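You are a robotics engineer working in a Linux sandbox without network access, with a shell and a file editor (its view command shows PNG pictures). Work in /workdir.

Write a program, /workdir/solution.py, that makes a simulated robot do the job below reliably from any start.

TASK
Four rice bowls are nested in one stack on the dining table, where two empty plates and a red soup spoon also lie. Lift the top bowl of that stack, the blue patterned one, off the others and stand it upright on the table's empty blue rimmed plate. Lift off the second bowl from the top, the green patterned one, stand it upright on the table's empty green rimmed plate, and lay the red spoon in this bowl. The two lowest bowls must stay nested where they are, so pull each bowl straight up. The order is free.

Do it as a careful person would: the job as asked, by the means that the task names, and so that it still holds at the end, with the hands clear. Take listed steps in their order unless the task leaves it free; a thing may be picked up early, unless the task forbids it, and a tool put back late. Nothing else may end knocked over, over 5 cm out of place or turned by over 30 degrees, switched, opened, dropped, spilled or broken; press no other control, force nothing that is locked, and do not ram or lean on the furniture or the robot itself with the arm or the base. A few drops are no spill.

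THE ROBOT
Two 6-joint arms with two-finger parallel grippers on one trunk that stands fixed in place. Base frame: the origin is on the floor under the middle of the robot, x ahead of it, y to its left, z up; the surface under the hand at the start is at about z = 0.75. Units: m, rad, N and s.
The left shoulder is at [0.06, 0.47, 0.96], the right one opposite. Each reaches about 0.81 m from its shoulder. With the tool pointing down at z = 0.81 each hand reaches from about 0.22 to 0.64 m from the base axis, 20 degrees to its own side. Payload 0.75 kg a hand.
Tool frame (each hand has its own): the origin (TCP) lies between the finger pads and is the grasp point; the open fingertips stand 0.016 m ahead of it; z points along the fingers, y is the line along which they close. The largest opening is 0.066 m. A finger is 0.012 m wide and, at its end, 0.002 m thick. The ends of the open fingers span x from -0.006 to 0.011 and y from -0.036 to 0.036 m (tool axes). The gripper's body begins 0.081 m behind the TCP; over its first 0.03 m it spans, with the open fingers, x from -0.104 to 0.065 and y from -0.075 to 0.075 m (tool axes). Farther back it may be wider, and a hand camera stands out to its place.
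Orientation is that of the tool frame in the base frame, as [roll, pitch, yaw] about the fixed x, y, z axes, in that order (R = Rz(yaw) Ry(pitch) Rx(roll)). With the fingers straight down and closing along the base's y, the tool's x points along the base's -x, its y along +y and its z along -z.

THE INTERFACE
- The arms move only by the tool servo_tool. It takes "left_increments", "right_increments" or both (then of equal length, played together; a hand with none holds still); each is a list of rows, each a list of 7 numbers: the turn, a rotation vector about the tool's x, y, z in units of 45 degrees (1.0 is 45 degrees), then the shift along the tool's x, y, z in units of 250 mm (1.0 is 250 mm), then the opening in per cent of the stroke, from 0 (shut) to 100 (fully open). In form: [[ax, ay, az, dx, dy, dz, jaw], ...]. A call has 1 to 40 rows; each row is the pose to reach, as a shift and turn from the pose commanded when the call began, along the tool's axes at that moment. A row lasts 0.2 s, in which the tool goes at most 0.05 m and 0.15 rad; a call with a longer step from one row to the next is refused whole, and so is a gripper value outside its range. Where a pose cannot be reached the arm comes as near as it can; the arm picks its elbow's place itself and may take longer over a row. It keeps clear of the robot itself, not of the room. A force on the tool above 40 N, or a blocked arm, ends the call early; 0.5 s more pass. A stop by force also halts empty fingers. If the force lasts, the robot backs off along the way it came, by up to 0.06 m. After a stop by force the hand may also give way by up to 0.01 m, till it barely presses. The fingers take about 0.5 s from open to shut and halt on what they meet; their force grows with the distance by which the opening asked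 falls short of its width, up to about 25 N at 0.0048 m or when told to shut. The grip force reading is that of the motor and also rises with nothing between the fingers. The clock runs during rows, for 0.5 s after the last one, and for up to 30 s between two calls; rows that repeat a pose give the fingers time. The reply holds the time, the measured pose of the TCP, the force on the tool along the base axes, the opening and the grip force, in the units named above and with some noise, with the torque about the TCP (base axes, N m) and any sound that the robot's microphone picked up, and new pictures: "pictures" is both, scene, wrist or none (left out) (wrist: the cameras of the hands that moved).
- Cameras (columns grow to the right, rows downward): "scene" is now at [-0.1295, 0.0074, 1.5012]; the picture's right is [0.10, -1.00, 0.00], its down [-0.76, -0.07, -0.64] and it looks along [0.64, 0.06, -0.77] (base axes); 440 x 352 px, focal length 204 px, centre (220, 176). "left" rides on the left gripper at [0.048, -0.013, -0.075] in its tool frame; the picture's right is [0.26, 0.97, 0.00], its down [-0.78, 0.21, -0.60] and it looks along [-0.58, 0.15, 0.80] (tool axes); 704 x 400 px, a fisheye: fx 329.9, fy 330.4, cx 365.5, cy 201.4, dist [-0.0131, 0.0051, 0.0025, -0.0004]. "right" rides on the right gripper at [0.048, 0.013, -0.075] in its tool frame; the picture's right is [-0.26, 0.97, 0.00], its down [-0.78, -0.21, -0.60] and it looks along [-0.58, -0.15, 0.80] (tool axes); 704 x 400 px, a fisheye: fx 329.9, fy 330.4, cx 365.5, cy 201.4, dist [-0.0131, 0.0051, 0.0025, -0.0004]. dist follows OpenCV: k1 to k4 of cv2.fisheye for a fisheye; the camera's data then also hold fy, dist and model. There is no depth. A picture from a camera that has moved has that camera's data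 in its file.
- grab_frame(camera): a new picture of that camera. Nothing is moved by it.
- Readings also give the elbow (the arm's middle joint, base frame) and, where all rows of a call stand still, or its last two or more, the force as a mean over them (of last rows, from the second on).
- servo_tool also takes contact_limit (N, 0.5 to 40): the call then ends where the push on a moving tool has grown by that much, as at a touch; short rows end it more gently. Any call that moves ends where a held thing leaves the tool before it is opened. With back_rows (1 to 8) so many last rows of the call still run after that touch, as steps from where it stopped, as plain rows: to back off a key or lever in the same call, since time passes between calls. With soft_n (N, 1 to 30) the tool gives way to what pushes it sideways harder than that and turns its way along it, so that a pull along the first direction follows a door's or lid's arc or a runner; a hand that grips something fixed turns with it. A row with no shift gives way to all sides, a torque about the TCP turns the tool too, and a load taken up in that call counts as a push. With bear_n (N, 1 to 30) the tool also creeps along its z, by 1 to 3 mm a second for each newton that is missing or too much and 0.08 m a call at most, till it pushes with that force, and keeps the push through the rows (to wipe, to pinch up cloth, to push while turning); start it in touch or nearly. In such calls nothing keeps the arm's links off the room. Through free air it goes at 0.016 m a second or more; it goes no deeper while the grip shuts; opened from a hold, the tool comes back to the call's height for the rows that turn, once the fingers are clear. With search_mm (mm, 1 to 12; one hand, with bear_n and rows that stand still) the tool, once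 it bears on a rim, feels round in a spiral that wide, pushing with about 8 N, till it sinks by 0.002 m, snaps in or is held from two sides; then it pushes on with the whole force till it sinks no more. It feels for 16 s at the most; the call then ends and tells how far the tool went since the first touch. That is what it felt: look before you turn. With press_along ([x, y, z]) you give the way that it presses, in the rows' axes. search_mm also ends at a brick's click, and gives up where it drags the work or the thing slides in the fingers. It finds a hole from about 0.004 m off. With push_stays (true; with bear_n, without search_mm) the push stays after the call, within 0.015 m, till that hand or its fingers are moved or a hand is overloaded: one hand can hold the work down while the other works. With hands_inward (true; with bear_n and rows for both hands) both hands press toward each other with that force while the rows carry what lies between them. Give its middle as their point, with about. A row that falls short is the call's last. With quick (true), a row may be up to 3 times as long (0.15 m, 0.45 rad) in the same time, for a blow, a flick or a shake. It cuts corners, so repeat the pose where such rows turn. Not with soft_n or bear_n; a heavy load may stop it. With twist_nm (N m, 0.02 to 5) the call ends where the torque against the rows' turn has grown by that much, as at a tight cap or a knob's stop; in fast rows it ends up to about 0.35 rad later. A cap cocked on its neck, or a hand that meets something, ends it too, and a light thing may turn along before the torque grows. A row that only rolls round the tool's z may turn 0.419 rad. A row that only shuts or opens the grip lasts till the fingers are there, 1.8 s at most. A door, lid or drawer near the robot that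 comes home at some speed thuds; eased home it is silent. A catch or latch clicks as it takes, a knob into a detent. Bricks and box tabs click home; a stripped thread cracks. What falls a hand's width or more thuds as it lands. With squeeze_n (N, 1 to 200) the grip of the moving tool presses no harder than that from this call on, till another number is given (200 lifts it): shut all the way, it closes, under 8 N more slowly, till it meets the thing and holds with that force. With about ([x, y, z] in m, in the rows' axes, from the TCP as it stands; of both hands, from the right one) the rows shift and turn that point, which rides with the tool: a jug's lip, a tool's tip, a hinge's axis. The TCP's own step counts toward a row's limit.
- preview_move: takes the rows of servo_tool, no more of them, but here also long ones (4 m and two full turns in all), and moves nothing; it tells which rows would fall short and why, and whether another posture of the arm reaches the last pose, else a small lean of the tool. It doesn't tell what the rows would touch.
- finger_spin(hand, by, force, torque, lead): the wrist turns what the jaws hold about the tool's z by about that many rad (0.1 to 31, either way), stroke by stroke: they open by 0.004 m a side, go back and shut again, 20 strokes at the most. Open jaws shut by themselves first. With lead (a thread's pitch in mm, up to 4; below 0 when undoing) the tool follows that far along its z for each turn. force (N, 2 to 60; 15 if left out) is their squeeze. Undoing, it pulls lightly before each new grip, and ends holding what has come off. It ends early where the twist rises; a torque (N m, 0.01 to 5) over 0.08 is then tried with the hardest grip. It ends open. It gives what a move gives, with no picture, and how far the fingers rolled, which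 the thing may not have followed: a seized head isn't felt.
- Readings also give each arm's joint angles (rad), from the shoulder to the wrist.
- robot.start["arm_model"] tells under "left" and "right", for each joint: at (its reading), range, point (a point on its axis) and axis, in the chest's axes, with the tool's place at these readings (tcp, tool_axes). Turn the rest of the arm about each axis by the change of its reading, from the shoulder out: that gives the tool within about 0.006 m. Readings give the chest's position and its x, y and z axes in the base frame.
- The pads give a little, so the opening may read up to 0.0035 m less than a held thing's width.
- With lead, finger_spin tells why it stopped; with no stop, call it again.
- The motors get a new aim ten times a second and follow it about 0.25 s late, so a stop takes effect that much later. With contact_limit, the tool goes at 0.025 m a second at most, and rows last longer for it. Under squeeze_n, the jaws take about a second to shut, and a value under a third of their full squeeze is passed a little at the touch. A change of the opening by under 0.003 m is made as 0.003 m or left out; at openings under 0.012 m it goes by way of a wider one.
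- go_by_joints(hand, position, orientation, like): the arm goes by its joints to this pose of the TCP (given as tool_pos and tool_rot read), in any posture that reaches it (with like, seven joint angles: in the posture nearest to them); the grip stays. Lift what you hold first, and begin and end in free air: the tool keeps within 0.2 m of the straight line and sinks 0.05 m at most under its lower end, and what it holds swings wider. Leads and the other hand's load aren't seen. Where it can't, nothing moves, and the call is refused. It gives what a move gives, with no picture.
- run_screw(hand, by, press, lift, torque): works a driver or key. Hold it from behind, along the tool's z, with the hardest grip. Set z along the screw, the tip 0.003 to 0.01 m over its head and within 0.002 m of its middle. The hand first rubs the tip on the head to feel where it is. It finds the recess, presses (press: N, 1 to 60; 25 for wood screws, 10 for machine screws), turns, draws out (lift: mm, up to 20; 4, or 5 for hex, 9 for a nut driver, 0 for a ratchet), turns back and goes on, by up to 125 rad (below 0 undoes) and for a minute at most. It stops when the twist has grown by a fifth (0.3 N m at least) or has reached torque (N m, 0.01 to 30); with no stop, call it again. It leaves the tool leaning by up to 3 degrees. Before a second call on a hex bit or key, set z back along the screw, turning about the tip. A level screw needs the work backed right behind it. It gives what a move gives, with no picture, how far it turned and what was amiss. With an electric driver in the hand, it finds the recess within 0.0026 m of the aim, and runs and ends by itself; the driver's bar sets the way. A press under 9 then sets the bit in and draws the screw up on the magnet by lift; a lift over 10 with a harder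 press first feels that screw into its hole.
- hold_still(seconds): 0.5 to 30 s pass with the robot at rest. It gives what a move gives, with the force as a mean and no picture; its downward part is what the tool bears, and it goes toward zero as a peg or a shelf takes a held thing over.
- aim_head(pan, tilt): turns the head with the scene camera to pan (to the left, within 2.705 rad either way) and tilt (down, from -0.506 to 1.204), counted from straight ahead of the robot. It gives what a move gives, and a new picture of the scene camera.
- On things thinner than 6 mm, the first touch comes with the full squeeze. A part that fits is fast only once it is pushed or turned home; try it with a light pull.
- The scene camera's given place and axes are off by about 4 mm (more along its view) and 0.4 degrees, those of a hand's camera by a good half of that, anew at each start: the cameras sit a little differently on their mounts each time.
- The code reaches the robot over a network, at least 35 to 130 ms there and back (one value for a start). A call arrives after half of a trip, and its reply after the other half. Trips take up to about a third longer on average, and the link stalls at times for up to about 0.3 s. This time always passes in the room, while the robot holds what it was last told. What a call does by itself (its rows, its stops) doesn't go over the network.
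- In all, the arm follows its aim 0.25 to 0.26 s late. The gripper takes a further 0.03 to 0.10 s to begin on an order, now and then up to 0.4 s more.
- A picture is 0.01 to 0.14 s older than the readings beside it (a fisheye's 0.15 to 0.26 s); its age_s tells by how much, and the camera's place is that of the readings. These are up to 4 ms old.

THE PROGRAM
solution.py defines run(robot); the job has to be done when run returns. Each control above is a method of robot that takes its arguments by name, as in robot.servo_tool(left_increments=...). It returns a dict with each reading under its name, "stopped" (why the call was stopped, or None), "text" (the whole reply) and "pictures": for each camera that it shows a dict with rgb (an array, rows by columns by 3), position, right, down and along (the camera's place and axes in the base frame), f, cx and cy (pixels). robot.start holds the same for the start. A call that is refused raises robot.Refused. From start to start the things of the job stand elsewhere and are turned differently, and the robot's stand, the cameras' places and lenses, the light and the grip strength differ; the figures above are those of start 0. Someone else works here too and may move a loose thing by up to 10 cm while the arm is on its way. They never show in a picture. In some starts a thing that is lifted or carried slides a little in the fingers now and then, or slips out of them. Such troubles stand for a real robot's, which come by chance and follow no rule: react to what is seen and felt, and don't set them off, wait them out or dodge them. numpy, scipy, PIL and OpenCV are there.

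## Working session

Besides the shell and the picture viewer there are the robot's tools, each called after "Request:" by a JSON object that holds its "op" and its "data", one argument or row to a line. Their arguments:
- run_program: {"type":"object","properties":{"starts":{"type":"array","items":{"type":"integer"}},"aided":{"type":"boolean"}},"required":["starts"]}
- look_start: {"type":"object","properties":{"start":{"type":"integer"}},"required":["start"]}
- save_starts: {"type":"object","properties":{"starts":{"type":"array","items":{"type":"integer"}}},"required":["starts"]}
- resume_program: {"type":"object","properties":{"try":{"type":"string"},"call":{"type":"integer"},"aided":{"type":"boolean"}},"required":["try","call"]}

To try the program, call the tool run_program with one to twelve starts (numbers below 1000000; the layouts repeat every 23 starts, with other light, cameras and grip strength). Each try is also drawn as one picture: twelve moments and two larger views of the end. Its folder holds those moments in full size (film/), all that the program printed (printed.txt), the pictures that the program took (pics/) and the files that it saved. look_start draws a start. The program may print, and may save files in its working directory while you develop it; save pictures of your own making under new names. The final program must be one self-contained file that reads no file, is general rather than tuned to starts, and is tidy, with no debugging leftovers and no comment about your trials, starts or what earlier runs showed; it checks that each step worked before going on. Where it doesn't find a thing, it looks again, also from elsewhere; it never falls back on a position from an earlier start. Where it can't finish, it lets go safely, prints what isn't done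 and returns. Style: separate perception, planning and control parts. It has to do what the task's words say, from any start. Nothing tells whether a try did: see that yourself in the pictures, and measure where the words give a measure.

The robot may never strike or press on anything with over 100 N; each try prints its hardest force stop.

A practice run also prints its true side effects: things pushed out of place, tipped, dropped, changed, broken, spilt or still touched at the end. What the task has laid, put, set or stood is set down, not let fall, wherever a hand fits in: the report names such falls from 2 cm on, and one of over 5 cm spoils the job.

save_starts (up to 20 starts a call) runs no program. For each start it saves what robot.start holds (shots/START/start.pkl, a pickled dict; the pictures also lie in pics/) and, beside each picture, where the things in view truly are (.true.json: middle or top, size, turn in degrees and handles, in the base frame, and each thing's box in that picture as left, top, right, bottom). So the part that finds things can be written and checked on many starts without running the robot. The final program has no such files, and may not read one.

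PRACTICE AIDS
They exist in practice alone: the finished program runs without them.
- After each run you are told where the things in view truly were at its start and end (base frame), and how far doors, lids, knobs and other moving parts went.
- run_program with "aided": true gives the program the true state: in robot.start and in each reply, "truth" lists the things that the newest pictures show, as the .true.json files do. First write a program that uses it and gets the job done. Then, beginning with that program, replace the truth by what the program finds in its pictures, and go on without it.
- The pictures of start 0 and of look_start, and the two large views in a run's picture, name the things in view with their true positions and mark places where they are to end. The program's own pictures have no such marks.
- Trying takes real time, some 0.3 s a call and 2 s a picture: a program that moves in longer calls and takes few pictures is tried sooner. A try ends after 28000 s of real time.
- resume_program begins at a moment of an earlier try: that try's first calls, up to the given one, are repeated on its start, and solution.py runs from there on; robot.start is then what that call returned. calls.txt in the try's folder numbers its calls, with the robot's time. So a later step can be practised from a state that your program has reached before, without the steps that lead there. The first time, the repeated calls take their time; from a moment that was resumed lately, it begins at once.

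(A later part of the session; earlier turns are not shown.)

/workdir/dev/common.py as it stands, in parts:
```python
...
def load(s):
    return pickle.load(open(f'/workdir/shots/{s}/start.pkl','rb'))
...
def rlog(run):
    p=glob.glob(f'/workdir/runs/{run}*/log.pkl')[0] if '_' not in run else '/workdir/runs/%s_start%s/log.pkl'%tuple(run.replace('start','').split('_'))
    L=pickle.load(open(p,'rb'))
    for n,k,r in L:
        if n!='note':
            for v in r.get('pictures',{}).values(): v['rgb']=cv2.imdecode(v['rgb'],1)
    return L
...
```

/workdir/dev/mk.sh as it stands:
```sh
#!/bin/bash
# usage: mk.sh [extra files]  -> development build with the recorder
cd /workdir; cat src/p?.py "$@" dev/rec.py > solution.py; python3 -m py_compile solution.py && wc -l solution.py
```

```bash
cd /workdir; cat src/p7.py
```

```text
# ======================================================================================
# Control: looking, taking and setting down
# ======================================================================================

ONE_WALL = 0.0045  # jaws that stay wider than this may hold two bowls' walls


class Workplace:
    """The robot at the table: what it knows of the things, and the skills that handle them."""

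    def __init__(self, robot):
        self.robot = robot
        self.left, self.right = Arm(robot, "left"), Arm(robot, "right")
        self.dishes, self.spoon = [], None

    def other(self, arm):
        return self.left if arm is self.right else self.right

    # ---- looking ----

    def prepare(self):
        """Takes both hands out of the head's view and calibrates their cameras."""
        for arm in (self.left, self.right):
            quality = arm.calibrate_camera(self.robot.start["pictures"][arm.side])
            self.park(arm)
            if quality < 0.75:
                arm.calibrate_camera()

    def park(self, arm):
        if level_distance(arm.pose.p, park_pose(arm).p) > 0.03:
            arm.rise(TRAVEL_Z)
            arm.move(park_pose(arm))

    def scene_shots(self):
        """Pictures from the head, each with another aim."""
        for pan, tilt in ((0.0, 0.9), (0.25, 1.05), (-0.25, 0.8)):
            yield Shot(self.robot.aim_head(pan=pan, tilt=tilt)["pictures"]["scene"]).hide_robot()

    def look(self, arm):
        """Corrects the arm's errors and the dishes' places by a new picture of the hand's camera."""
        shot, screens = arm.shot(), []
        if isinstance(arm.load, Dish):
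            screens.append(arm.load.at(arm.pose @ arm.load.pose))
        elif isinstance(arm.load, Spoon):
            shot.hide(shot.redness > 20)
        reaches = NEAR_REACHES if arm.oriented else WIDE_REACHES
        seen = follow_dishes(shot, self.dishes, arm.camera_at, reaches, screens)
        before = arm.pose  #D
        if any(map(seen.shows, self.dishes)):
            arm.learn(seen)
            shot.camera = arm.pose @ arm.seat
        note('look', arm.side, d=before.twist_to(arm.pose), sup=[(seen.support[d], seen.expected[d]) for d in self.dishes], pos=[d.top for d in self.dishes], offset=arm.offset, doubt=arm.doubt, ok=True, shot=(shot.camera.p, shot.camera.R), hand=(arm.pose.p, arm.pose.R), dishes=[(d.pose.p, d.pose.R, d.rims) for d in self.dishes + screens])  #D
        return shot, seen

    def look_for(self, arm, dish, may_hide=False):
        """A new picture if it shows the dish, or, with may_hide, could not have shown it."""
        shot, seen = self.look(arm)
        return shot if seen.vouches(dish) or (may_hide and seen.allows(dish)) else None

    def look_for_spoon(self, arm):
        """Tells whether a new picture shows the spoon on the table, and notes where it lies."""
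        shot, _ = self.look(arm)
        screens = [dish for dish in self.dishes if dish.body]
        found = find_spoon(shot, arm.camera_at, screens, self.spoon and self.spoon.pose)
        before = arm.pose  #D
        if found:
            self.spoon, seen = found
            arm.learn(seen)
        note('spoon', q=find_spoon.last, p=self.spoon.pose.p if found else 0, yaw=round(np.degrees(bearing(self.spoon.pose.R[:, 0]))) if found else 0, err=arm.pose.p - before.p)  #D
        return found is not None

    def search(self, arm, dish):
        """Looks for a dish that is not where it was: from higher up, then from the head."""
        note('search')  #D
        arm.rise(TRAVEL_Z + 0.03)
        if self.look_for(arm, dish):
            return
        for shot in self.scene_shots():
            if follow_dishes(shot, self.dishes, lambda _: shot.camera, SCENE_REACHES).vouches(dish):
                return
            self.park(arm)
        raise Failure("a dish is no longer to be seen")

    def approach(self, arm, dish, goal, heights, jaw=None, may_hide=False):
        """Comes down over goal(), which follows the dish, and looks from each of these heights.

        Begins anew from the top wherever the dish turns out to be elsewhere. Returns the last picture.
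        """
        def waypoint(stage):
            pose = goal().shifted(heights[stage] * UP)
            return pose if stage else eased(arm, pose)

        self.park(self.other(arm))
        for _ in range(5):
            for stage in range(len(heights)):
                arm.move(waypoint(stage), step=0.012 if stage else 0.024, jaw=jaw)
                shot = self.look_for(arm, dish, may_hide or stage > 0)
                if not shot:
                    self.search(arm, dish)
                    break
                if level_distance(arm.pose.p, waypoint(stage).p) > (0.01 if stage else 0.03):
                    arm.rise(waypoint(0).p[2])
                    break
            else:
                return shot
        raise Failure("the hand does not get over the dish")

    def let_go(self, arm):
        """Frees the hand; what it still holds goes back to the place where it was taken."""
        if arm.load is not None:
            over = eased(arm, arm.taken_at.shifted(0.08 * UP))
            arm.rise(over.p[2])
            arm.move(over)
            arm.move(arm.taken_at, step=0.006)
        if arm.jaw < RIM_OPENING:
            arm.release(RIM_OPENING)
        arm.rise(min(arm.pose.p[2] + 0.06, TRAVEL_Z), step=0.012)

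    def withdraw(self):
        """Takes both hands away, empty, as far as that can be done."""
        for arm, step in itertools.product((self.left, self.right), (self.let_go, self.park)):
            try:
                step(arm)
            except Failure as failure:
                print(f"While withdrawing: {failure}.")

    # ---- bowls ----

    def pinch_rim(self, arm, stack):
        """Shuts the fingers on the wall of the top bowl, and of that one alone."""
        def goal():
            return rim_pinch(stack, side, arm.sign, depth)

        side, depth = PINCH_BEARING * arm.sign, PINCH_DEPTH
        for attempt in range(7):
            self.approach(arm, stack, goal, (0.09, 0.04, 0.016), jaw=RIM_OPENING)
            arm.move(goal().shifted(0.004 * UP), step=0.004, steady=True)
            if not self.look_for(arm, stack):
                continue
            for _ in range(3):  # the joints stick and then slide on, so each step is aimed short
                arm.move(goal().shifted(0.3 * (arm.pose.p[2] - goal().p[2]) * UP), step=0.002, steady=True)
                error = arm.pose.p - goal().p
                if error[2] < 0.0015:
                    break
            note('pinch', err=error)  #D
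            if -0.0025 < error[2] < 0.002 and np.linalg.norm(error[:2]) < 0.004:
                arm.set_jaw(0.012)
                arm.set_jaw(0.0)
                note('shut', err=arm.pose.p - goal().p, opening=arm.opening)  #D
                if arm.EMPTY < arm.opening < ONE_WALL:
                    return
                depth += 0.001 if arm.opening < arm.EMPTY else -0.0007
                side += 0.3 * arm.sign * (attempt % 2)
                arm.set_jaw(RIM_OPENING)
            arm.rise(arm.pose.p[2] + 0.03, step=0.012)
        raise Failure("the fingers do not get hold of one bowl's rim")

    def drop_top(self, stack):
        """Strikes the top bowl of this stack from what is known."""
        stack.recount(-1)
        if not stack.rims:
            self.dishes.remove(stack)

    def lift_bowl(self, arm, stack):
        """Takes the top bowl and begins to pull it straight up."""
        self.pinch_rim(arm, stack)
        pose = stack.pose @ Pose((len(stack.rims) - 1) * BOWL_PITCH * UP)
        arm.take(Dish.bowls((0, 0)).at(arm.pose.inverse() @ pose))
        self.drop_top(stack)
        arm.move(arm.pose.shifted(0.02 * UP), step=0.004)

    def set_bowl(self, arm, base):
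        """Carries the held bowl low to this plate or bowl and lets go there; returns the bowls it tops."""
        def goal():
            return setting_pose(arm.load.pose, base, upright)

        for _ in range(5):
            plan = plan_carrying(arm, base, self.dishes)
            if plan is None:
                raise Failure("the hand does not reach the bowl's place")
            upright, way = plan
            note('carry', yaw=round(np.degrees(bearing(upright[:, 0]))))  #D
            arm.move(way[0], *way)
            if not self.look_for(arm, base, may_hide=True):
                self.search(arm, base)
            elif level_distance(arm.pose.p, goal().p) < 0.015:
                break
        else:
            raise Failure("the bowl does not get over its place")
        arm.move(goal().shifted(0.012 * UP), step=0.012)
        arm.move(goal().shifted(-0.001 * UP), step=0.003, steady=True)
        note('set', err=arm.pose.p - goal().p)  #D
        arm.shot()  #D
        arm.release(0.012)
        arm.set_jaw(RIM_OPENING)
        arm.rise(arm.pose.p[2] + 0.05, step=0.012)
        if base.body:
            base.recount(+1)
            return base
        bowls = Dish.bowls(base.pose.p, 1, seat_on(base)[2])
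        bowls.under = base
        self.dishes.append(bowls)
        return bowls

    def rests_on(self, arm, bowls, base):
        """Whether the top one of these bowls is seen upright in the middle of the base."""
        self.park(self.other(arm))
        arm.rise(bowls.top[2] + 0.06)
        for height in (0.09, 0.07, 0.12):
            arm.move(eased(arm, slanting_view(arm, bowls).shifted(height * UP)), jaw=MAX_OPENING)
            seen = self.look(arm)[1]
            note('rests', sup=(seen.support[bowls], seen.expected[bowls]), err=bowls.top - base.top)  #D
            if seen.shows(bowls):
                return level_distance(bowls.top, base.top) < 0.018
        return False

    def move_bowl(self, arm, stack, base):
        """Moves the stack's top bowl onto the base, also if it slips; returns the bowls that it tops."""
        for attempt in range(7):
            try:
                if attempt == 0:
                    self.lift_bowl(arm, stack)
                else:
                    self.retrieve_bowl(arm, stack.pose.p, base.pose.p)
                bowls = self.set_bowl(arm, base)
            except Slip as slip:
                print(f"Trouble: {slip}; the bowl is looked for and taken again.")
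                continue
            if self.rests_on(arm, bowls, base):
                return bowls
            self.drop_top(bowls)
        raise Failure("the bowl does not get onto its place")

    # ---- a bowl that has fallen ----

    def look_at_plates(self, arm, *strays):
        """Corrects the arm by the plates and these stray bowls; a stray one may hide the other bowls."""
        shot = arm.shot()
        things = [dish for dish in self.dishes if not dish.body] + list(strays)
        seen = Sighting(shot, things, arm.camera_at, NEAR_REACHES,
                        screens=[dish for dish in self.dishes if dish.body])
        before = arm.pose  #D
        if any(map(seen.shows, things)):
            arm.learn(seen)
            shot.camera = arm.pose @ arm.seat
        for bowl in filter(seen.shows, strays):
            bowl.pose = seen.pose[bowl]
        note('survey', arm.side, d=before.twist_to(arm.pose), sup=[(seen.support[d], seen.expected[d]) for d in things], shot=(shot.camera.p, shot.camera.R))  #D
        return shot

    def survey(self, last, near):
        """Pictures of this place from several sides, by both hands; this one looks last."""
        shots = []
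        for arm in (last, self.other(last)):
            arm.set_jaw(RIM_OPENING)
        for arm in (self.other(last), last):
            self.park(self.other(arm))
            for view in survey_views(arm, near):
                arm.rise(TRAVEL_Z)
                arm.move(view, jaw=MAX_OPENING)
                shots.append(self.look_at_plates(arm))
        return shots

    def retrieve_bowl(self, arm, start, end):
        """Finds the bowl that was lost between these places and takes it, however it lies.

        If only the other hand reaches its wall, that hand first nests it in the nearest bowls.
        """
        helper = self.other(arm)
        for part in (0.5, 1.0, 0.0, 0.6):
            place = start + part * (end - start)
            bowl = find_fallen_bowl(self.survey(arm, place), place, self.dishes)
            if bowl is None:
                continue
            stack = nested_in(bowl, self.dishes)
            note('fallen', p=bowl.top, tilt=round(np.degrees(bowl.tilt)), nested=stack is not None)  #D
            if stack is not None:
                stack.recount(+1)
            elif self.lift_loose_bowl(arm, bowl):
                return
            elif bowl.tilt > 0.2 and self.lift_loose_bowl(helper, bowl):
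                stacks = [dish for dish in self.dishes if dish.body]
                stack = self.set_bowl(helper, min(stacks, key=lambda dish: level_distance(dish.top, helper.pose.p)))
            if stack is not None:
                self.lift_bowl(arm, stack)
                return
        raise Failure("the bowl that slipped is not found or not got hold of")

    def lift_loose_bowl(self, arm, bowl):
        """Takes a bowl that lies anyhow and turns it upright in the air; False if it is out of reach."""
        plan = plan_loose_pinch(arm, bowl, self.dishes)
        if plan is None:
            return False
        hand, held, way = plan
        grasp = bowl.pose.inverse() @ hand
        self.park(self.other(arm))
        for distance, step in ((0.07, 0.024), (0.035, 0.012)):
            arm.move(backed_off(hand, distance), step=step, jaw=LOOSE_OPENING)
            self.look_at_plates(arm, bowl)
            hand = bowl.pose @ grasp
        arm.settle(hand, 0.006, 0.003)
        for opening in (0.03, 0.012, 0.0):
            arm.set_jaw(opening)
        note('loose shut', arm=arm.side, err=hand.to_inner(arm.pose.p), opening=arm.opening, off=round(np.degrees(np.linalg.norm(rotvec_of((grasp @ held).R)))))  #D
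        if not arm.EMPTY < arm.opening < 2 * ONE_WALL:
            arm.set_jaw(LOOSE_OPENING)
            arm.move(backed_off(hand, 0.06), step=0.012)
            raise Slip("the fingers missed the bowl's wall")
        arm.take(bowl.at(held.shifted(-hand.to_inner(arm.pose.p) * [1.0, 0.0, 1.0])))
        arm.move(arm.pose.shifted(0.015 * UP), step=0.004)
        arm.move(*way, step=0.018)
        return True

    # ---- the spoon ----

    def search_spoon(self, first):
        """Looks for the spoon from where this hand is, and then from over each dish with either hand."""
        if self.look_for_spoon(first):
            return
        for arm, dish in itertools.product((first, self.other(first)), self.dishes):
            goal = top_view(arm, dish).shifted((TRAVEL_Z - dish.top[2]) * UP)
            if dish.under is None and arm.reaches(goal):
                self.park(self.other(arm))
                arm.rise(TRAVEL_Z - 0.04)
                arm.move(goal, jaw=MAX_OPENING)
                if self.look_for_spoon(arm):
                    return
        raise Failure("the red spoon is not to be seen")

    def take_spoon(self, arm, hand, held):
        """Takes the spoon by this planned grasp; tells whether it was still there and is held."""
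        grasp = self.spoon.pose.inverse() @ hand
        self.park(self.other(arm))
        arm.rise(TRAVEL_Z - 0.04)
        for distance, step, slack in ((0.14, 0.024, 0.022), (0.07, 0.014, 0.014), (0.03, 0.01, 0.01)):
            before = self.spoon.pose
            arm.move(backed_off(before @ grasp, distance), step=step, jaw=0.05)
            found = self.look_for_spoon(arm)
            change = before.twist_to(self.spoon.pose)
            if not found or np.linalg.norm(change[:3]) > slack or abs(change[5]) > 0.2:
                arm.move(backed_off(arm.pose, 0.14 - distance))
                return False
        hand = self.spoon.pose @ grasp
        arm.move(backed_off(hand, 0.012), step=0.005, jaw=SPOON_OPENING, steady=True)
        arm.settle(hand, 0.004, 0.003)
        note('spoon at', err=hand.to_inner(arm.pose.p))  #D
        arm.set_jaw(0.02)
        arm.set_jaw(0.0)
        note('spoon shut', err=hand.to_inner(arm.pose.p), opening=arm.opening)  #D
        if arm.opening > 0.004:
            arm.take(Spoon(held))
        else:
            arm.set_jaw(SPOON_OPENING)
        arm.move(backed_off(arm.pose, 0.03), step=0.008)
        arm.move(backed_off(hand, 0.1))
        return arm.load is not None

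    def lay_spoon(self, arm, bowl):
        """Brings the held spoon head down into the bowl and lets go of it just over its rest."""
        hand = plan_laying(arm, arm.pose, arm.load.pose, bowl, self.dishes)
        if hand is None:
            raise Failure("the spoon cannot be brought to the bowl")
        offset = hand.p - bowl.top
        self.approach(arm, bowl, lambda: Pose(bowl.top + offset, hand.R), (0.07, 0.035), may_hide=True)
        hand = Pose(bowl.top + offset, hand.R)
        arm.settle(hand, 0.006, 0.003)
        note('lay', err=arm.pose.p - hand.p)  #D
        arm.shot()  #D
        arm.release(0.024)
        arm.move(backed_off(hand, 0.03), step=0.01)
        arm.rise(bowl.top[2] + 0.08)

    def holds_spoon(self, arm, bowl):
        shot = self.approach(arm, bowl, lambda: slanting_view(arm, bowl), (0.12,), jaw=MAX_OPENING)
        note('red area', area=round(red_area_in(shot, bowl) * 1e6))  #D
        return red_area_in(shot, bowl) > 0.0003
```

```bash
cd /workdir; cat src/p8.py; cat dev/rec.py; cat dev/x/e11.py
```

```text
# ======================================================================================
# The job
# ======================================================================================

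GOALS = {"blue": "the blue bowl upright on the blue rimmed plate",
         "green": "the green bowl upright on the green rimmed plate",
         "spoon": "the red spoon in the green bowl",
         "cover": "the bowl that was lifted aside nested in the stack again"}


class Job:
    def __init__(self, robot):
        self.place = Workplace(robot)
        self.stack, self.plates, self.bowls = None, {}, {}
        self.to_do = {"blue", "green", "spoon"}

    def arm_for(self, dish):
        return self.place.left if dish.top[1] > self.stack.top[1] else self.place.right

    def find_dishes(self):
        """Finds the stack, and returns the plates round it, the nearest first."""
        for shot in self.place.scene_shots():
            stacks = find_dishes(shot, Dish.bowls((0, 0), BOWL_COUNT))
            plates = find_dishes(shot, Dish.plate((0, 0)), stacks[:1])
            if stacks:
                plates = [plate for plate in plates if level_distance(plate.top, stacks[0].top) < 0.36]
                if len(plates) >= 2:
                    self.stack = stacks[0]
                    self.place.dishes = [self.stack] + plates
                    return plates
        raise Failure("the stack and the two plates are not to be seen")

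    def read_plates(self, plates):
        """Tells the plates apart by the colour of their rims."""
        for plate in sorted(plates, key=lambda plate: -plate.top[1]):
            arm, others = self.arm_for(plate), [dish for dish in self.place.dishes if dish is not plate]
            for height in (0.15, 0.12):
                shot = self.place.approach(arm, plate, lambda: top_view(arm, plate), (height,))
                colour = plate_colour(shot, plate, others)
                note('plate', colour)  #D
                if colour:
                    self.plates[colour] = plate
                    break
        if len(self.plates) < 2:
            raise Failure("there is no blue rimmed and green rimmed plate to be seen")

    def read_stack(self):
        """The bowls' colours from the top down, read from the side."""
        first = self.arm_for(self.plates["blue"])
        for arm in (first, self.place.other(first)):
            self.place.approach(arm, self.stack, lambda: side_view(arm, self.stack), (0.11,))
            arm.move(side_view(arm, self.stack), step=0.012)
            shot = arm.shot()
            colours = band_colours(shot, self.stack)
            note('bands', colours, shot=(shot.camera.p, shot.camera.R), top=self.stack.top)  #D
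            arm.rise(self.stack.top[2] + 0.08)
            if None not in colours and colours.count("blue") == colours.count("green") == 1:
                return colours
        raise Failure("the bowls' colours cannot be told")

    def serve(self, colour, stack):
        """Stands this stack's top bowl on the plate of this colour."""
        plate = self.plates[colour]
        self.to_do.add(colour)
        self.bowls[colour] = self.place.move_bowl(self.arm_for(plate), stack, plate)
        self.to_do.discard(colour)

    def put_spoon(self, bowl, arm):
        """Lays the spoon in this bowl, with the hand that reaches both best; looks first with this one."""
        place = self.place
        for _ in range(6):
            place.search_spoon(arm)
            plans = [(plan_spoon_grasp(each, place.spoon.pose, bowl, place.dishes), each)
                     for each in (place.left, place.right)]
            plans = [(*plan, each) for plan, each in plans if plan]
            if not plans:
                raise Failure("no hand reaches both the spoon and the green bowl")
            cost, hand, held, arm = min(plans, key=lambda plan: plan[0])
            note('plan', arm.side, cost=round(cost, 2))  #D
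            try:
                if not place.take_spoon(arm, hand, held):
                    continue
                place.lay_spoon(arm, bowl)
            except (Slip, Blocked) as trouble:
                print(f"Trouble: {trouble}; the spoon is looked for again.")
                place.let_go(arm)
                arm.rise(bowl.top[2] + 0.08)
            if place.holds_spoon(arm, bowl):
                return
        raise Failure("the spoon does not get into the green bowl")

    def try_spoon(self, bowl, arm):
        """The bowls are still to be served if the spoon fails."""
        try:
            self.put_spoon(bowl, arm)
            self.to_do.discard("spoon")
        except Failure as failure:
            print(f"Spoon: {failure}.")
            self.place.withdraw()

    def do(self):
        place = self.place
        place.prepare()
        self.read_plates(self.find_dishes())
        colours = self.read_stack()
        order = "from the top the bowls are " + ", ".join(colours)
        if colours[0] != "blue":
            raise Failure(order + ": the blue one is not on top")
        self.serve("blue", self.stack)
        holder, server = self.arm_for(self.plates["blue"]), self.arm_for(self.plates["green"])
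        covered = colours[1] != "green"
        if covered:
            if colours[2] != "green" or not MAY_LIFT_COVERING_BOWL:
                raise Failure(order + ": the green one is among the two lowest, which must stay nested")
            print(f"Note: {order}; the {colours[1]} one is lifted aside and then nested in the lowest one.")
            self.to_do.add("cover")
            place.move_bowl(holder, self.stack, self.bowls["blue"])
        self.stack.handled_at = (PINCH_BEARING + 0.15) * server.sign
        self.try_spoon(self.stack, holder)
        self.serve("green", self.stack)
        if not place.holds_spoon(server, self.bowls["green"]):
            self.to_do.add("spoon")
            self.try_spoon(self.bowls["green"], server)
        if covered:
            place.move_bowl(holder, self.bowls["blue"], self.stack)
            self.to_do.discard("cover")
            if not place.rests_on(holder, self.bowls["blue"], self.plates["blue"]):
                self.serve("blue", self.bowls["blue"])


def run(robot):
    job = Job(robot)
    try:
        job.do()
    except (Failure, robot.Refused) as failure:
        print(f"Stopped: {failure}.")
    job.place.withdraw()
    for goal in sorted(job.to_do):
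        print(f"Not done: {GOALS[goal]}.")


# ---- development recorder (not part of the final program) ----
import pickle as _pickle, traceback as _tb
_LOG = []
def note(*a, **k):
    _LOG.append(('note', a, k))
class _Rec:
    def __init__(s, robot):
        s._r = robot; s.start = robot.start; s.Refused = robot.Refused; _LOG.append(('start', {}, s._pack(robot.start)))
    def _pack(s, r):
        r = dict(r); r['pictures'] = {k: {**v, 'rgb': cv2.imencode('.png', np.asarray(v['rgb']))[1]} for k, v in (r.get('pictures') or {}).items()}
        return r
    def __getattr__(s, name):
        def call(**k):
            try: r = getattr(s._r, name)(**k)
            except s.Refused as e:
                _LOG.append((name, k, {'refused': str(e)})); raise
            _LOG.append((name, k, s._pack(r))); return r
        return call
_run = run
def run(robot):
    try: _run(_Rec(robot))
    except Exception: print(_tb.format_exc()[-900:])
    finally: _pickle.dump(_LOG, open('log.pkl', 'wb'))

_set_bowl = Workplace.set_bowl
def set_bowl(self, arm, base):
    at, self.drop = getattr(self, "drop", None), None
    if at is None: return _set_bowl(self, arm, base)
    held = arm.load.pose; start = (arm.pose @ held).p
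    path = plan_carrying(arm, base, self.dishes)[1]
    k = min(range(len(path)), key=lambda i: abs(level_distance((path[i] @ held).p, start) - at))
    goal = path[k].shifted(unit((path[-1].p - path[0].p) * [1, 1, 0]) * (at - level_distance((path[k] @ held).p, start)))
    arm.move(path[0], *path[:max(k, 1)], goal)
    note('drop', at=(arm.pose @ held).p, off=round(at * 1000))
    arm.release(0.012)
    raise Slip("test")
Workplace.set_bowl = set_bowl
def do(self):
    place = self.place; place.prepare(); self.read_plates(self.find_dishes())
    rng = np.random.default_rng(int(1e4 * abs(place.robot.start["left_tool_pos"][0])))
    for k in range(4):
        plate = self.plates["blue" if k % 2 == 0 else "green"]; arm = self.arm_for(plate)
        place.drop = rng.choice([rng.uniform(0.025, 0.045), rng.uniform(0.075, 0.1)])
        bowl = place.move_bowl(arm, self.stack, plate)
        if k < 3: place.move_bowl(arm, bowl, self.stack)
    self.to_do.clear()
Job.do = do
```

```bash
cd /workdir; ls shots/0 shots/0/pics 2>/dev/null | head -20; python3 - <<'E'
import json,glob
f=sorted(glob.glob('shots/0/**/*scene*.true.json',recursive=True))[0]
d=json.load(open(f))
print(json.dumps(d)[:2500])
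E
dev/mk.sh dev/x/e11.py
```

```text
shots/0:
pics
start.pkl

shots/0/pics:
000_left.json
000_left.png
000_left.true.json
000_right.json
000_right.png
000_right.true.json
000_scene.json
000_scene.png
000_scene.true.json
{"time_s": 0.0, "things": [{"name": "blue flower rice bowl", "centre": [0.42, 0.01, 0.81], "size": [0.114, 0.114, 0.057], "yaw": 90.0, "tilt": 0, "foot_top_z": [0.782, 0.839], "box": [218, 169, 245, 190]}, {"name": "blue rimmed side plate", "centre": [0.415, -0.155, 0.761], "size": [0.16, 0.16, 0.021], "yaw": 90.0, "tilt": 0, "foot_top_z": [0.75, 0.771], "box": [249, 178, 286, 208]}, {"name": "green flower rice bowl", "centre": [0.42, 0.01, 0.789], "size": [0.114, 0.114, 0.057], "yaw": 90.0, "tilt": 0, "foot_top_z": [0.76, 0.818], "box": [218, 184, 244, 193]}, {"name": "green rimmed side plate", "centre": [0.415, 0.18, 0.761], "size": [0.16, 0.16, 0.021], "yaw": 90.0, "tilt": 0, "foot_top_z": [0.75, 0.771], "box": [175, 173, 211, 201]}, {"name": "melamine soup spoon", "centre": [0.571, 0.14, 0.763], "size": [0.105, 0.028, 0.025], "yaw": -90.0, "tilt": 0, "foot_top_z": [0.75, 0.775], "box": [196, 160, 217, 166]}, {"name": "red blessing rice bowl", "centre": [0.42, 0.01, 0.8], "size": [0.114, 0.114, 0.057], "yaw": 90.0, "tilt": 0, "foot_top_z": [0.771, 0.828], "box": [218, 182, 244, 192]}, {"name": "brown blessing rice bowl", "centre": [0.42, 0.01, 0.779], "size": [0.114, 0.114, 0.057], "yaw": 90.0, "tilt": 0, "foot_top_z": [0.75, 0.807], "box": [218, 185, 243, 196]}, {"name": "china soup spoon", "centre": [0.428, -0.26, 0.763], "size": [0.105, 0.028, 0.025], "yaw": -180.0, "tilt": 0, "foot_top_z": [0.75, 0.775], "box": [286, 183, 294, 201]}, {"name": "gas can lock lever", "centre": [0.607, -0.082, 0.803], "handles": [[0.605, -0.082, 0.807]], "moves": "slides",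 "axis": [0.0, 0.0, -1.0], "now": 0.0, "shut_open": [0.0, 0.025]}, {"name": "cassette stove knob", "centre": [0.609, -0.14, 0.79], "handles": [[0.601, -0.14, 0.79]], "moves": "turns", "axis": [-1.0, 0.0, 0.0], "pivot": [0.62, -0.14, 0.79], "now": 0.0, "shut_open": [0.0, 160.0]}, {"name": "red lacquer chopstick", "centre": [0.47, 0.296, 0.753], "size": [0.22, 0.006, 0.006], "yaw": -180.0, "tilt": 0, "foot_top_z": [0.75, 0.756], "box": [165, 161, 177, 196]}, {"name": "red lacquer chopstick", "centre": [0.47, 0.31, 0.753], "size": [0.22, 0.006, 0.006], "yaw": -180.0, "tilt": 0, "foot_top_z": [0.75, 0.756], "box": [162, 161, 175, 196]}, {"name": "green sauce dish", "centre": [0.55, -0.29, 0.76], "size": [0.08, 0.069, 0.02], "yaw": 90.0, "tilt": 0, "foot_top_z": [0.75, 0.77], "box": [286, 166, 303, 178]}, {"name": "clay hot pot", "centre": [0.75, 0.02, 0.89], "size": [0.27, 0.19, 0.075], "yaw": -180.0, "til
1779 solution.py
```

Request:
{"op": "run_program", "data": {
  "starts": [24,26,29],
  "aided": true
}}

```text
start 24: the program ran to its end; ended at 537 s after 331 calls; force stops 0; side effects: none; picture: runs/031_start24/film.png
truly, at the start (base frame, m): blue flower rice bowl middle [0.47, 0.06, 0.81], turned 89.0 degrees; blue rimmed side plate middle [0.465, -0.105, 0.761], turned 90.0 degrees; green flower rice bowl middle [0.47, 0.06, 0.789], turned 90.0 degrees; green rimmed side plate middle [0.441, 0.248, 0.761], turned 89.0 degrees; melamine soup spoon middle [0.594, 0.074, 0.763], turned 174.0 degrees; red blessing rice bowl middle [0.47, 0.06, 0.8], turned 90.0 degrees; brown blessing rice bowl middle [0.47, 0.06, 0.779], turned 90.0 degrees; red lacquer chopstick middle [0.52, 0.346, 0.753], turned -180.0 degrees; china soup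 spoon middle [0.478, -0.21, 0.763], turned -180.0 degrees; red lacquer chopstick middle [0.52, 0.36, 0.753], turned -180.0 degrees
truly, at the end (base frame, m): blue flower rice bowl middle [0.447, 0.261, 0.784], turned 99.0 degrees; blue rimmed side plate middle [0.465, -0.105, 0.761], turned 90.0 degrees; green flower rice bowl middle [0.475, 0.034, 0.789], turned 93.0 degrees; green rimmed side plate middle [0.444, 0.258, 0.761], turned 80.0 degrees; melamine soup spoon middle [0.594, 0.074, 0.763], turned 174.0 degrees; red blessing rice bowl middle [0.475, 0.034, 0.8], turned 93.0 degrees; brown blessing rice bowl middle [0.475, 0.034, 0.779], turned 93.0 degrees; red lacquer chopstick middle [0.52, 0.36, 0.753], turned -180.0 degrees; red lacquer chopstick middle [0.52, 0.346, 0.753], turned -180.0 degrees; bamboo chopstick middle [0.52, -0.44, 0.753], turned -180.0 degrees; bamboo chopstick middle [0.52, -0.454, 0.753], turned -180.0 degrees; china soup spoon middle [0.478, -0.21, 0.763], turned -180.0 degrees; china soup spoon middle [0.478, 0.59, 0.763], turned -180.0 degrees; green sauce dish middle [0.6, -0.24, 0.76], turned 90.0 degrees; brown sauce dish middle [0.6, 0.56, 0.76], turned 90.0 degrees
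truly, parts that move: gas can lock lever slides from 0 (shut) to 25 (open) mm: 0 at the start, 0 to 0 on the way, 0 at the end; cassette stove knob turns from 0 (shut) to 160 (open) degrees: 0 at the start, 0 to 0 on the way, 0 at the end
Trouble: test; the bowl is looked for and taken again.
Trouble: test; the bowl is looked for and taken again.
Trouble: test; the bowl is looked for and taken again.
Trouble: test; the bowl is looked for and taken again.

start 26: the program ran to its end; ended at 527 s after 326 calls; force stops 0; side effects: none; picture: runs/031_start26/film.png
truly, at the start (base frame, m): blue flower rice bowl middle [0.37, 0.01, 0.81], turned 90.0 degrees; blue rimmed side plate middle [0.365, -0.155, 0.761], turned 90.0 degrees; green flower rice bowl middle [0.37, 0.01, 0.789], turned 90.0 degrees; green rimmed side plate middle [0.355, 0.196, 0.761], turned 87.0 degrees; melamine soup spoon middle [0.511, 0.11, 0.763], turned 106.0 degrees; red blessing rice bowl middle [0.37, 0.01, 0.8], turned 90.0 degrees; brown blessing rice bowl middle [0.37, 0.01, 0.779], turned 90.0 degrees; gas can lock lever middle [0.557, -0.082, 0.803], slid to 0.0 (shut 0.0, open 0.025); china soup spoon middle [0.378, -0.26, 0.763], turned -180.0 degrees; cassette stove knob middle [0.559, -0.14, 0.79], turned to 0.0 degrees (shut 0.0, open 160.0); red lacquer chopstick middle [0.42, 0.296, 0.753], turned -180.0 degrees; red lacquer chopstick middle [0.42, 0.31, 0.753], turned -180.0 degrees; green sauce dish middle [0.5, -0.29, 0.76], turned 90.0 degrees; stove gas cartridge middle [0.705, -0.142, 0.855], turned -90.0 degrees; clay hot pot middle [0.7, 0.02, 0.89], turned 180.0 degrees; cassette stove middle [0.7, -0.02, 0.802], turned -90.0 degrees
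truly, at the end (base frame, m): blue flower rice bowl middle [0.344, 0.196, 0.784], turned 90.0 degrees; blue rimmed side plate middle [0.366, -0.156, 0.761], turned 91.0 degrees; green flower rice bowl middle [0.349, -0.002, 0.789], turned 65.0 degrees; green rimmed side plate middle [0.356, 0.198, 0.761], turned 87.0 degrees; melamine soup spoon middle [0.511, 0.11, 0.763], turned 106.0 degrees; red blessing rice bowl middle [0.349, -0.002, 0.8], turned 65.0 degrees; brown blessing rice bowl middle [0.349, -0.002, 0.779], turned 65.0 degrees; red lacquer chopstick middle [0.42, 0.31, 0.753], turned -180.0 degrees; red lacquer chopstick middle [0.42, 0.296, 0.753], turned -180.0 degrees; china soup spoon middle [0.378, -0.26, 0.763], turned -180.0 degrees; bamboo chopstick middle [0.42, -0.49, 0.753], turned -180.0 degrees; bamboo chopstick middle [0.42, -0.504, 0.753], turned -180.0 degrees; china soup spoon middle [0.378, 0.54, 0.763], turned -180.0 degrees; green sauce dish middle [0.5, -0.29, 0.76], turned 90.0 degrees; brown sauce dish middle [0.5, 0.51, 0.76], turned 90.0 degrees; soy sauce cap middle [0.65, -0.52, 0.905], turned 110.0 degrees
truly, parts that move: gas can lock lever slides from 0 (shut) to 25 (open) mm: 0 at the start, 0 to 0 on the way, 0 at the end; cassette stove knob turns from 0 (shut) to 160 (open) degrees: 0 at the start, 0 to 0 on the way, 0 at the end
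Trouble: test; the bowl is looked for and taken again.
Trouble: test; the bowl is looked for and taken again.
Trouble: test; the bowl is looked for and taken again.
Trouble: test; the bowl is looked for and taken again.

start 29: the program ran to its end; ended at 617 s after 407 calls; force stops 0; side effects: none; picture: runs/031_start29/film.png
truly, at the start (base frame, m): blue flower rice bowl middle [0.42, 0.06, 0.81], turned 90.0 degrees; blue rimmed side plate middle [0.415, -0.105, 0.761], turned 90.0 degrees; green flower rice bowl middle [0.42, 0.06, 0.789], turned 90.0 degrees; green rimmed side plate middle [0.415, 0.23, 0.761], turned 90.0 degrees; melamine soup spoon middle [0.553, 0.217, 0.763], turned 126.0 degrees; red blessing rice bowl middle [0.42, 0.06, 0.8], turned 90.0 degrees; brown blessing rice bowl middle [0.42, 0.06, 0.779], turned 90.0 degrees; china soup spoon middle [0.428, -0.21, 0.763], turned -180.0 degrees; gas can lock lever middle [0.607, -0.032, 0.803], slid to 0.0 (shut 0.0, open 0.025); cassette stove knob middle [0.609, -0.09, 0.79], turned to 0.0 degrees (shut 0.0, open 160.0); red lacquer chopstick middle [0.47, 0.346, 0.753], turned -180.0 degrees; red lacquer chopstick middle [0.47, 0.36, 0.753], turned -180.0 degrees; green sauce dish middle [0.55, -0.24, 0.76], turned 90.0 degrees; clay hot pot middle [0.75, 0.07, 0.89], turned -180.0 degrees; stove gas cartridge middle [0.755, -0.092, 0.855], turned -90.0 degrees
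truly, at the end (base frame, m): blue flower rice bowl middle [0.413, 0.222, 0.784], turned -83.0 degrees; blue rimmed side plate middle [0.416, -0.104, 0.761], turned 90.0 degrees; green flower rice bowl middle [0.41, 0.066, 0.789], turned 134.0 degrees; green rimmed side plate middle [0.414, 0.23, 0.761], turned 90.0 degrees; melamine soup spoon middle [0.553, 0.217, 0.763], turned 126.0 degrees; red blessing rice bowl middle [0.41, 0.066, 0.8], turned 134.0 degrees; brown blessing rice bowl middle [0.41, 0.066, 0.779], turned 134.0 degrees; red lacquer chopstick middle [0.47, 0.36, 0.753], turned -180.0 degrees; red lacquer chopstick middle [0.47, 0.346, 0.753], turned -180.0 degrees; bamboo chopstick middle [0.47, -0.44, 0.753], turned -180.0 degrees; bamboo chopstick middle [0.47, -0.454, 0.753], turned -180.0 degrees; china soup spoon middle [0.428, -0.21, 0.763], turned -180.0 degrees; china soup spoon middle [0.428, 0.59, 0.763], turned -180.0 degrees; green sauce dish middle [0.55, -0.24, 0.76], turned 90.0 degrees; brown sauce dish middle [0.55, 0.56, 0.76], turned 90.0 degrees; soy sauce cap middle [0.7, -0.47, 0.905], turned 110.0 degrees
truly, parts that move: gas can lock lever slides from 0 (shut) to 25 (open) mm: 0 at the start, 0 to 0 on the way, 0 at the end; cassette stove knob turns from 0 (shut) to 160 (open) degrees: 0 at the start, 0 to 0 on the way, 0 at the end
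Trouble: test; the bowl is looked for and taken again.
Trouble: the right hand lost its hold; the bowl is looked for and taken again.
Trouble: the left hand lost its hold; the bowl is looked for and taken again.
Trouble: test; the bowl is looked for and taken again.
Trouble: test; the bowl is looked for and taken again.
Trouble: test; the bowl is looked for and taken again.
```

```bash
cd /workdir; cat dev/common.py | head -40; cat > dev/r10.py <<'E'
import sys; sys.path.insert(0,'dev')
from common import *
import numpy as np
for run in sys.argv[1:]:
    L=rlog(run); last=None; lastnote=None
    for i,(n,k,r) in enumerate(L):
        if n=='note':
            if k[0] not in('look','survey','rims'): lastnote=(i,k[0])
            continue
        for t in (r.get('truth') or []) if isinstance(r,dict) else []:
            if isinstance(t,dict) and t['name'].startswith('brown bless'):
                cur=(np.array(t['centre'][:2]),t['yaw'])
                if last is None or np.linalg.norm(cur[0]-last[0])>0.0025 or abs(cur[1]-last[1])>3:
                    print(run,i,n,cur,'after',lastnote); last=cur
E
python3 dev/r10.py 031_29 031_26 031_24
```

```text
import pickle, json, numpy as np, cv2
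def load(s):
    return pickle.load(open(f'/workdir/shots/{s}/start.pkl','rb'))
def truth(s):
    T={}
    for c in ['scene','left','right']:
        for t in json.load(open(f'/workdir/shots/{s}/pics/000_{c}.true.json'))['things']:
            T.setdefault(t['name'],t)
    return T
def log(run):
    return pickle.load(open(f'/workdir/runs/{run}/log.pkl','rb'))
def sheet(ims,cols,name='v.png',scale=1.0,labels=None):
    ims=[np.ascontiguousarray(i) for i in ims]
    if scale!=1: ims=[cv2.resize(i,None,fx=scale,fy=scale,interpolation=cv2.INTER_AREA if scale<1 else cv2.INTER_CUBIC) for i in ims]
    H=max(i.shape[0] for i in ims); W=max(i.shape[1] for i in ims)
    ims=[cv2.copyMakeBorder(i,0,H-i.shape[0],0,W-i.shape[1],0) for i in ims]
    if labels:
        for i,l in zip(ims,labels): cv2.putText(i,str(l),(4,14),0,0.5,(0,0,0),3); cv2.putText(i,str(l),(4,14),0,0.5,(255,255,0),1)
    while len(ims)%cols: ims.append(np.zeros_like(ims[0]))
    M=np.vstack([np.hstack(ims[i:i+cols]) for i in range(0,len(ims),cols)])
    cv2.imwrite('/workdir/dev/'+name,M[...,::-1])
import glob
def rlog(run):
    p=glob.glob(f'/workdir/runs/{run}*/log.pkl')[0] if '_' not in run else '/workdir/runs/%s_start%s/log.pkl'%tuple(run.replace('start','').split('_'))
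    L=pickle.load(open(p,'rb'))
    for n,k,r in L:
        if n!='note':
            for v in r.get('pictures',{}).values(): v['rgb']=cv2.imdecode(v['rgb'],1)
    return L
np.set_printoptions(precision=1,suppress=True,linewidth=180)
def src(*n):
    import __main__
    exec(''.join(open(f'/workdir/src/p{i}.py').read() for i in n),__main__.__dict__)
031_29 0 start (array([0.4, 0.1]), 90.0) after None
031_29 31 servo_tool (array([0.4, 0.1]), 90.0) after (30, 'shut')
031_29 67 servo_tool (array([0.4, 0.1]), 100.0) after (56, 'fallen')
031_29 115 servo_tool (array([0.4, 0.1]), 124.0) after (113, 'pinch')
031_29 134 servo_tool (array([0.4, 0.1]), 120.0) after (132, 'pinch')
031_29 236 servo_tool (array([0.4, 0.1]), 123.0) after (231, 'carry')
031_29 264 servo_tool (array([0.4, 0.1]), 133.0) after (262, 'pinch')
031_29 307 servo_tool (array([0.4, 0.1]), 133.0) after (306, 'shut')
031_29 385 servo_tool (array([0.4, 0.1]), 133.0) after (381, 'carry')
031_29 389 servo_tool (array([0.4, 0.1]), 135.0) after (387, 'set')
031_29 415 servo_tool (array([0.4, 0.1]), 135.0) after (414, 'shut')
031_29 498 servo_tool (array([0.4, 0.1]), 134.0) after (493, 'carry')
031_29 528 servo_tool (array([0.4, 0.1]), 134.0) after (527, 'shut')
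031_26 0 start (array([0.4, 0. ]), 90.0) after None
031_26 108 servo_tool (array([0.4, 0. ]), 90.0) after (104, 'carry')
031_26 140 servo_tool (array([0.4, 0. ]), 90.0) after (139, 'shut')
031_26 240 servo_tool (array([0.4, 0. ]), 90.0) after (235, 'carry')
031_26 269 servo_tool (array([0.4, 0. ]), 90.0) after (268, 'shut')
031_26 312 servo_tool (array([0.4, 0. ]), 90.0) after (311, 'shut')
031_26 417 servo_tool (array([0.4, 0. ]), 78.0) after (406, 'fallen')
031_26 450 servo_tool (array([ 0.3, -0. ]), 64.0) after (448, 'pinch')
031_24 0 start (array([0.5, 0.1]), 90.0) after None
031_24 74 servo_tool (array([0.5, 0.1]), 89.0) after (73, 'shut')
031_24 261 servo_tool (array([0.5, 0.1]), 89.0) after (257, 'carry')
031_24 265 servo_tool (array([0.5, 0.1]), 91.0) after (263, 'set')
031_24 309 servo_tool (array([0.5, 0.1]), 90.0) after (307, 'pinch')
031_24 422 servo_tool (array([0.5, 0.1]), 88.0) after (421, 'drop')
031_24 456 servo_tool (array([0.5, 0. ]), 93.0) after (446, 'fallen')
```

```bash
cd /workdir; dev/mk.sh
```

```text
1755 solution.py
```

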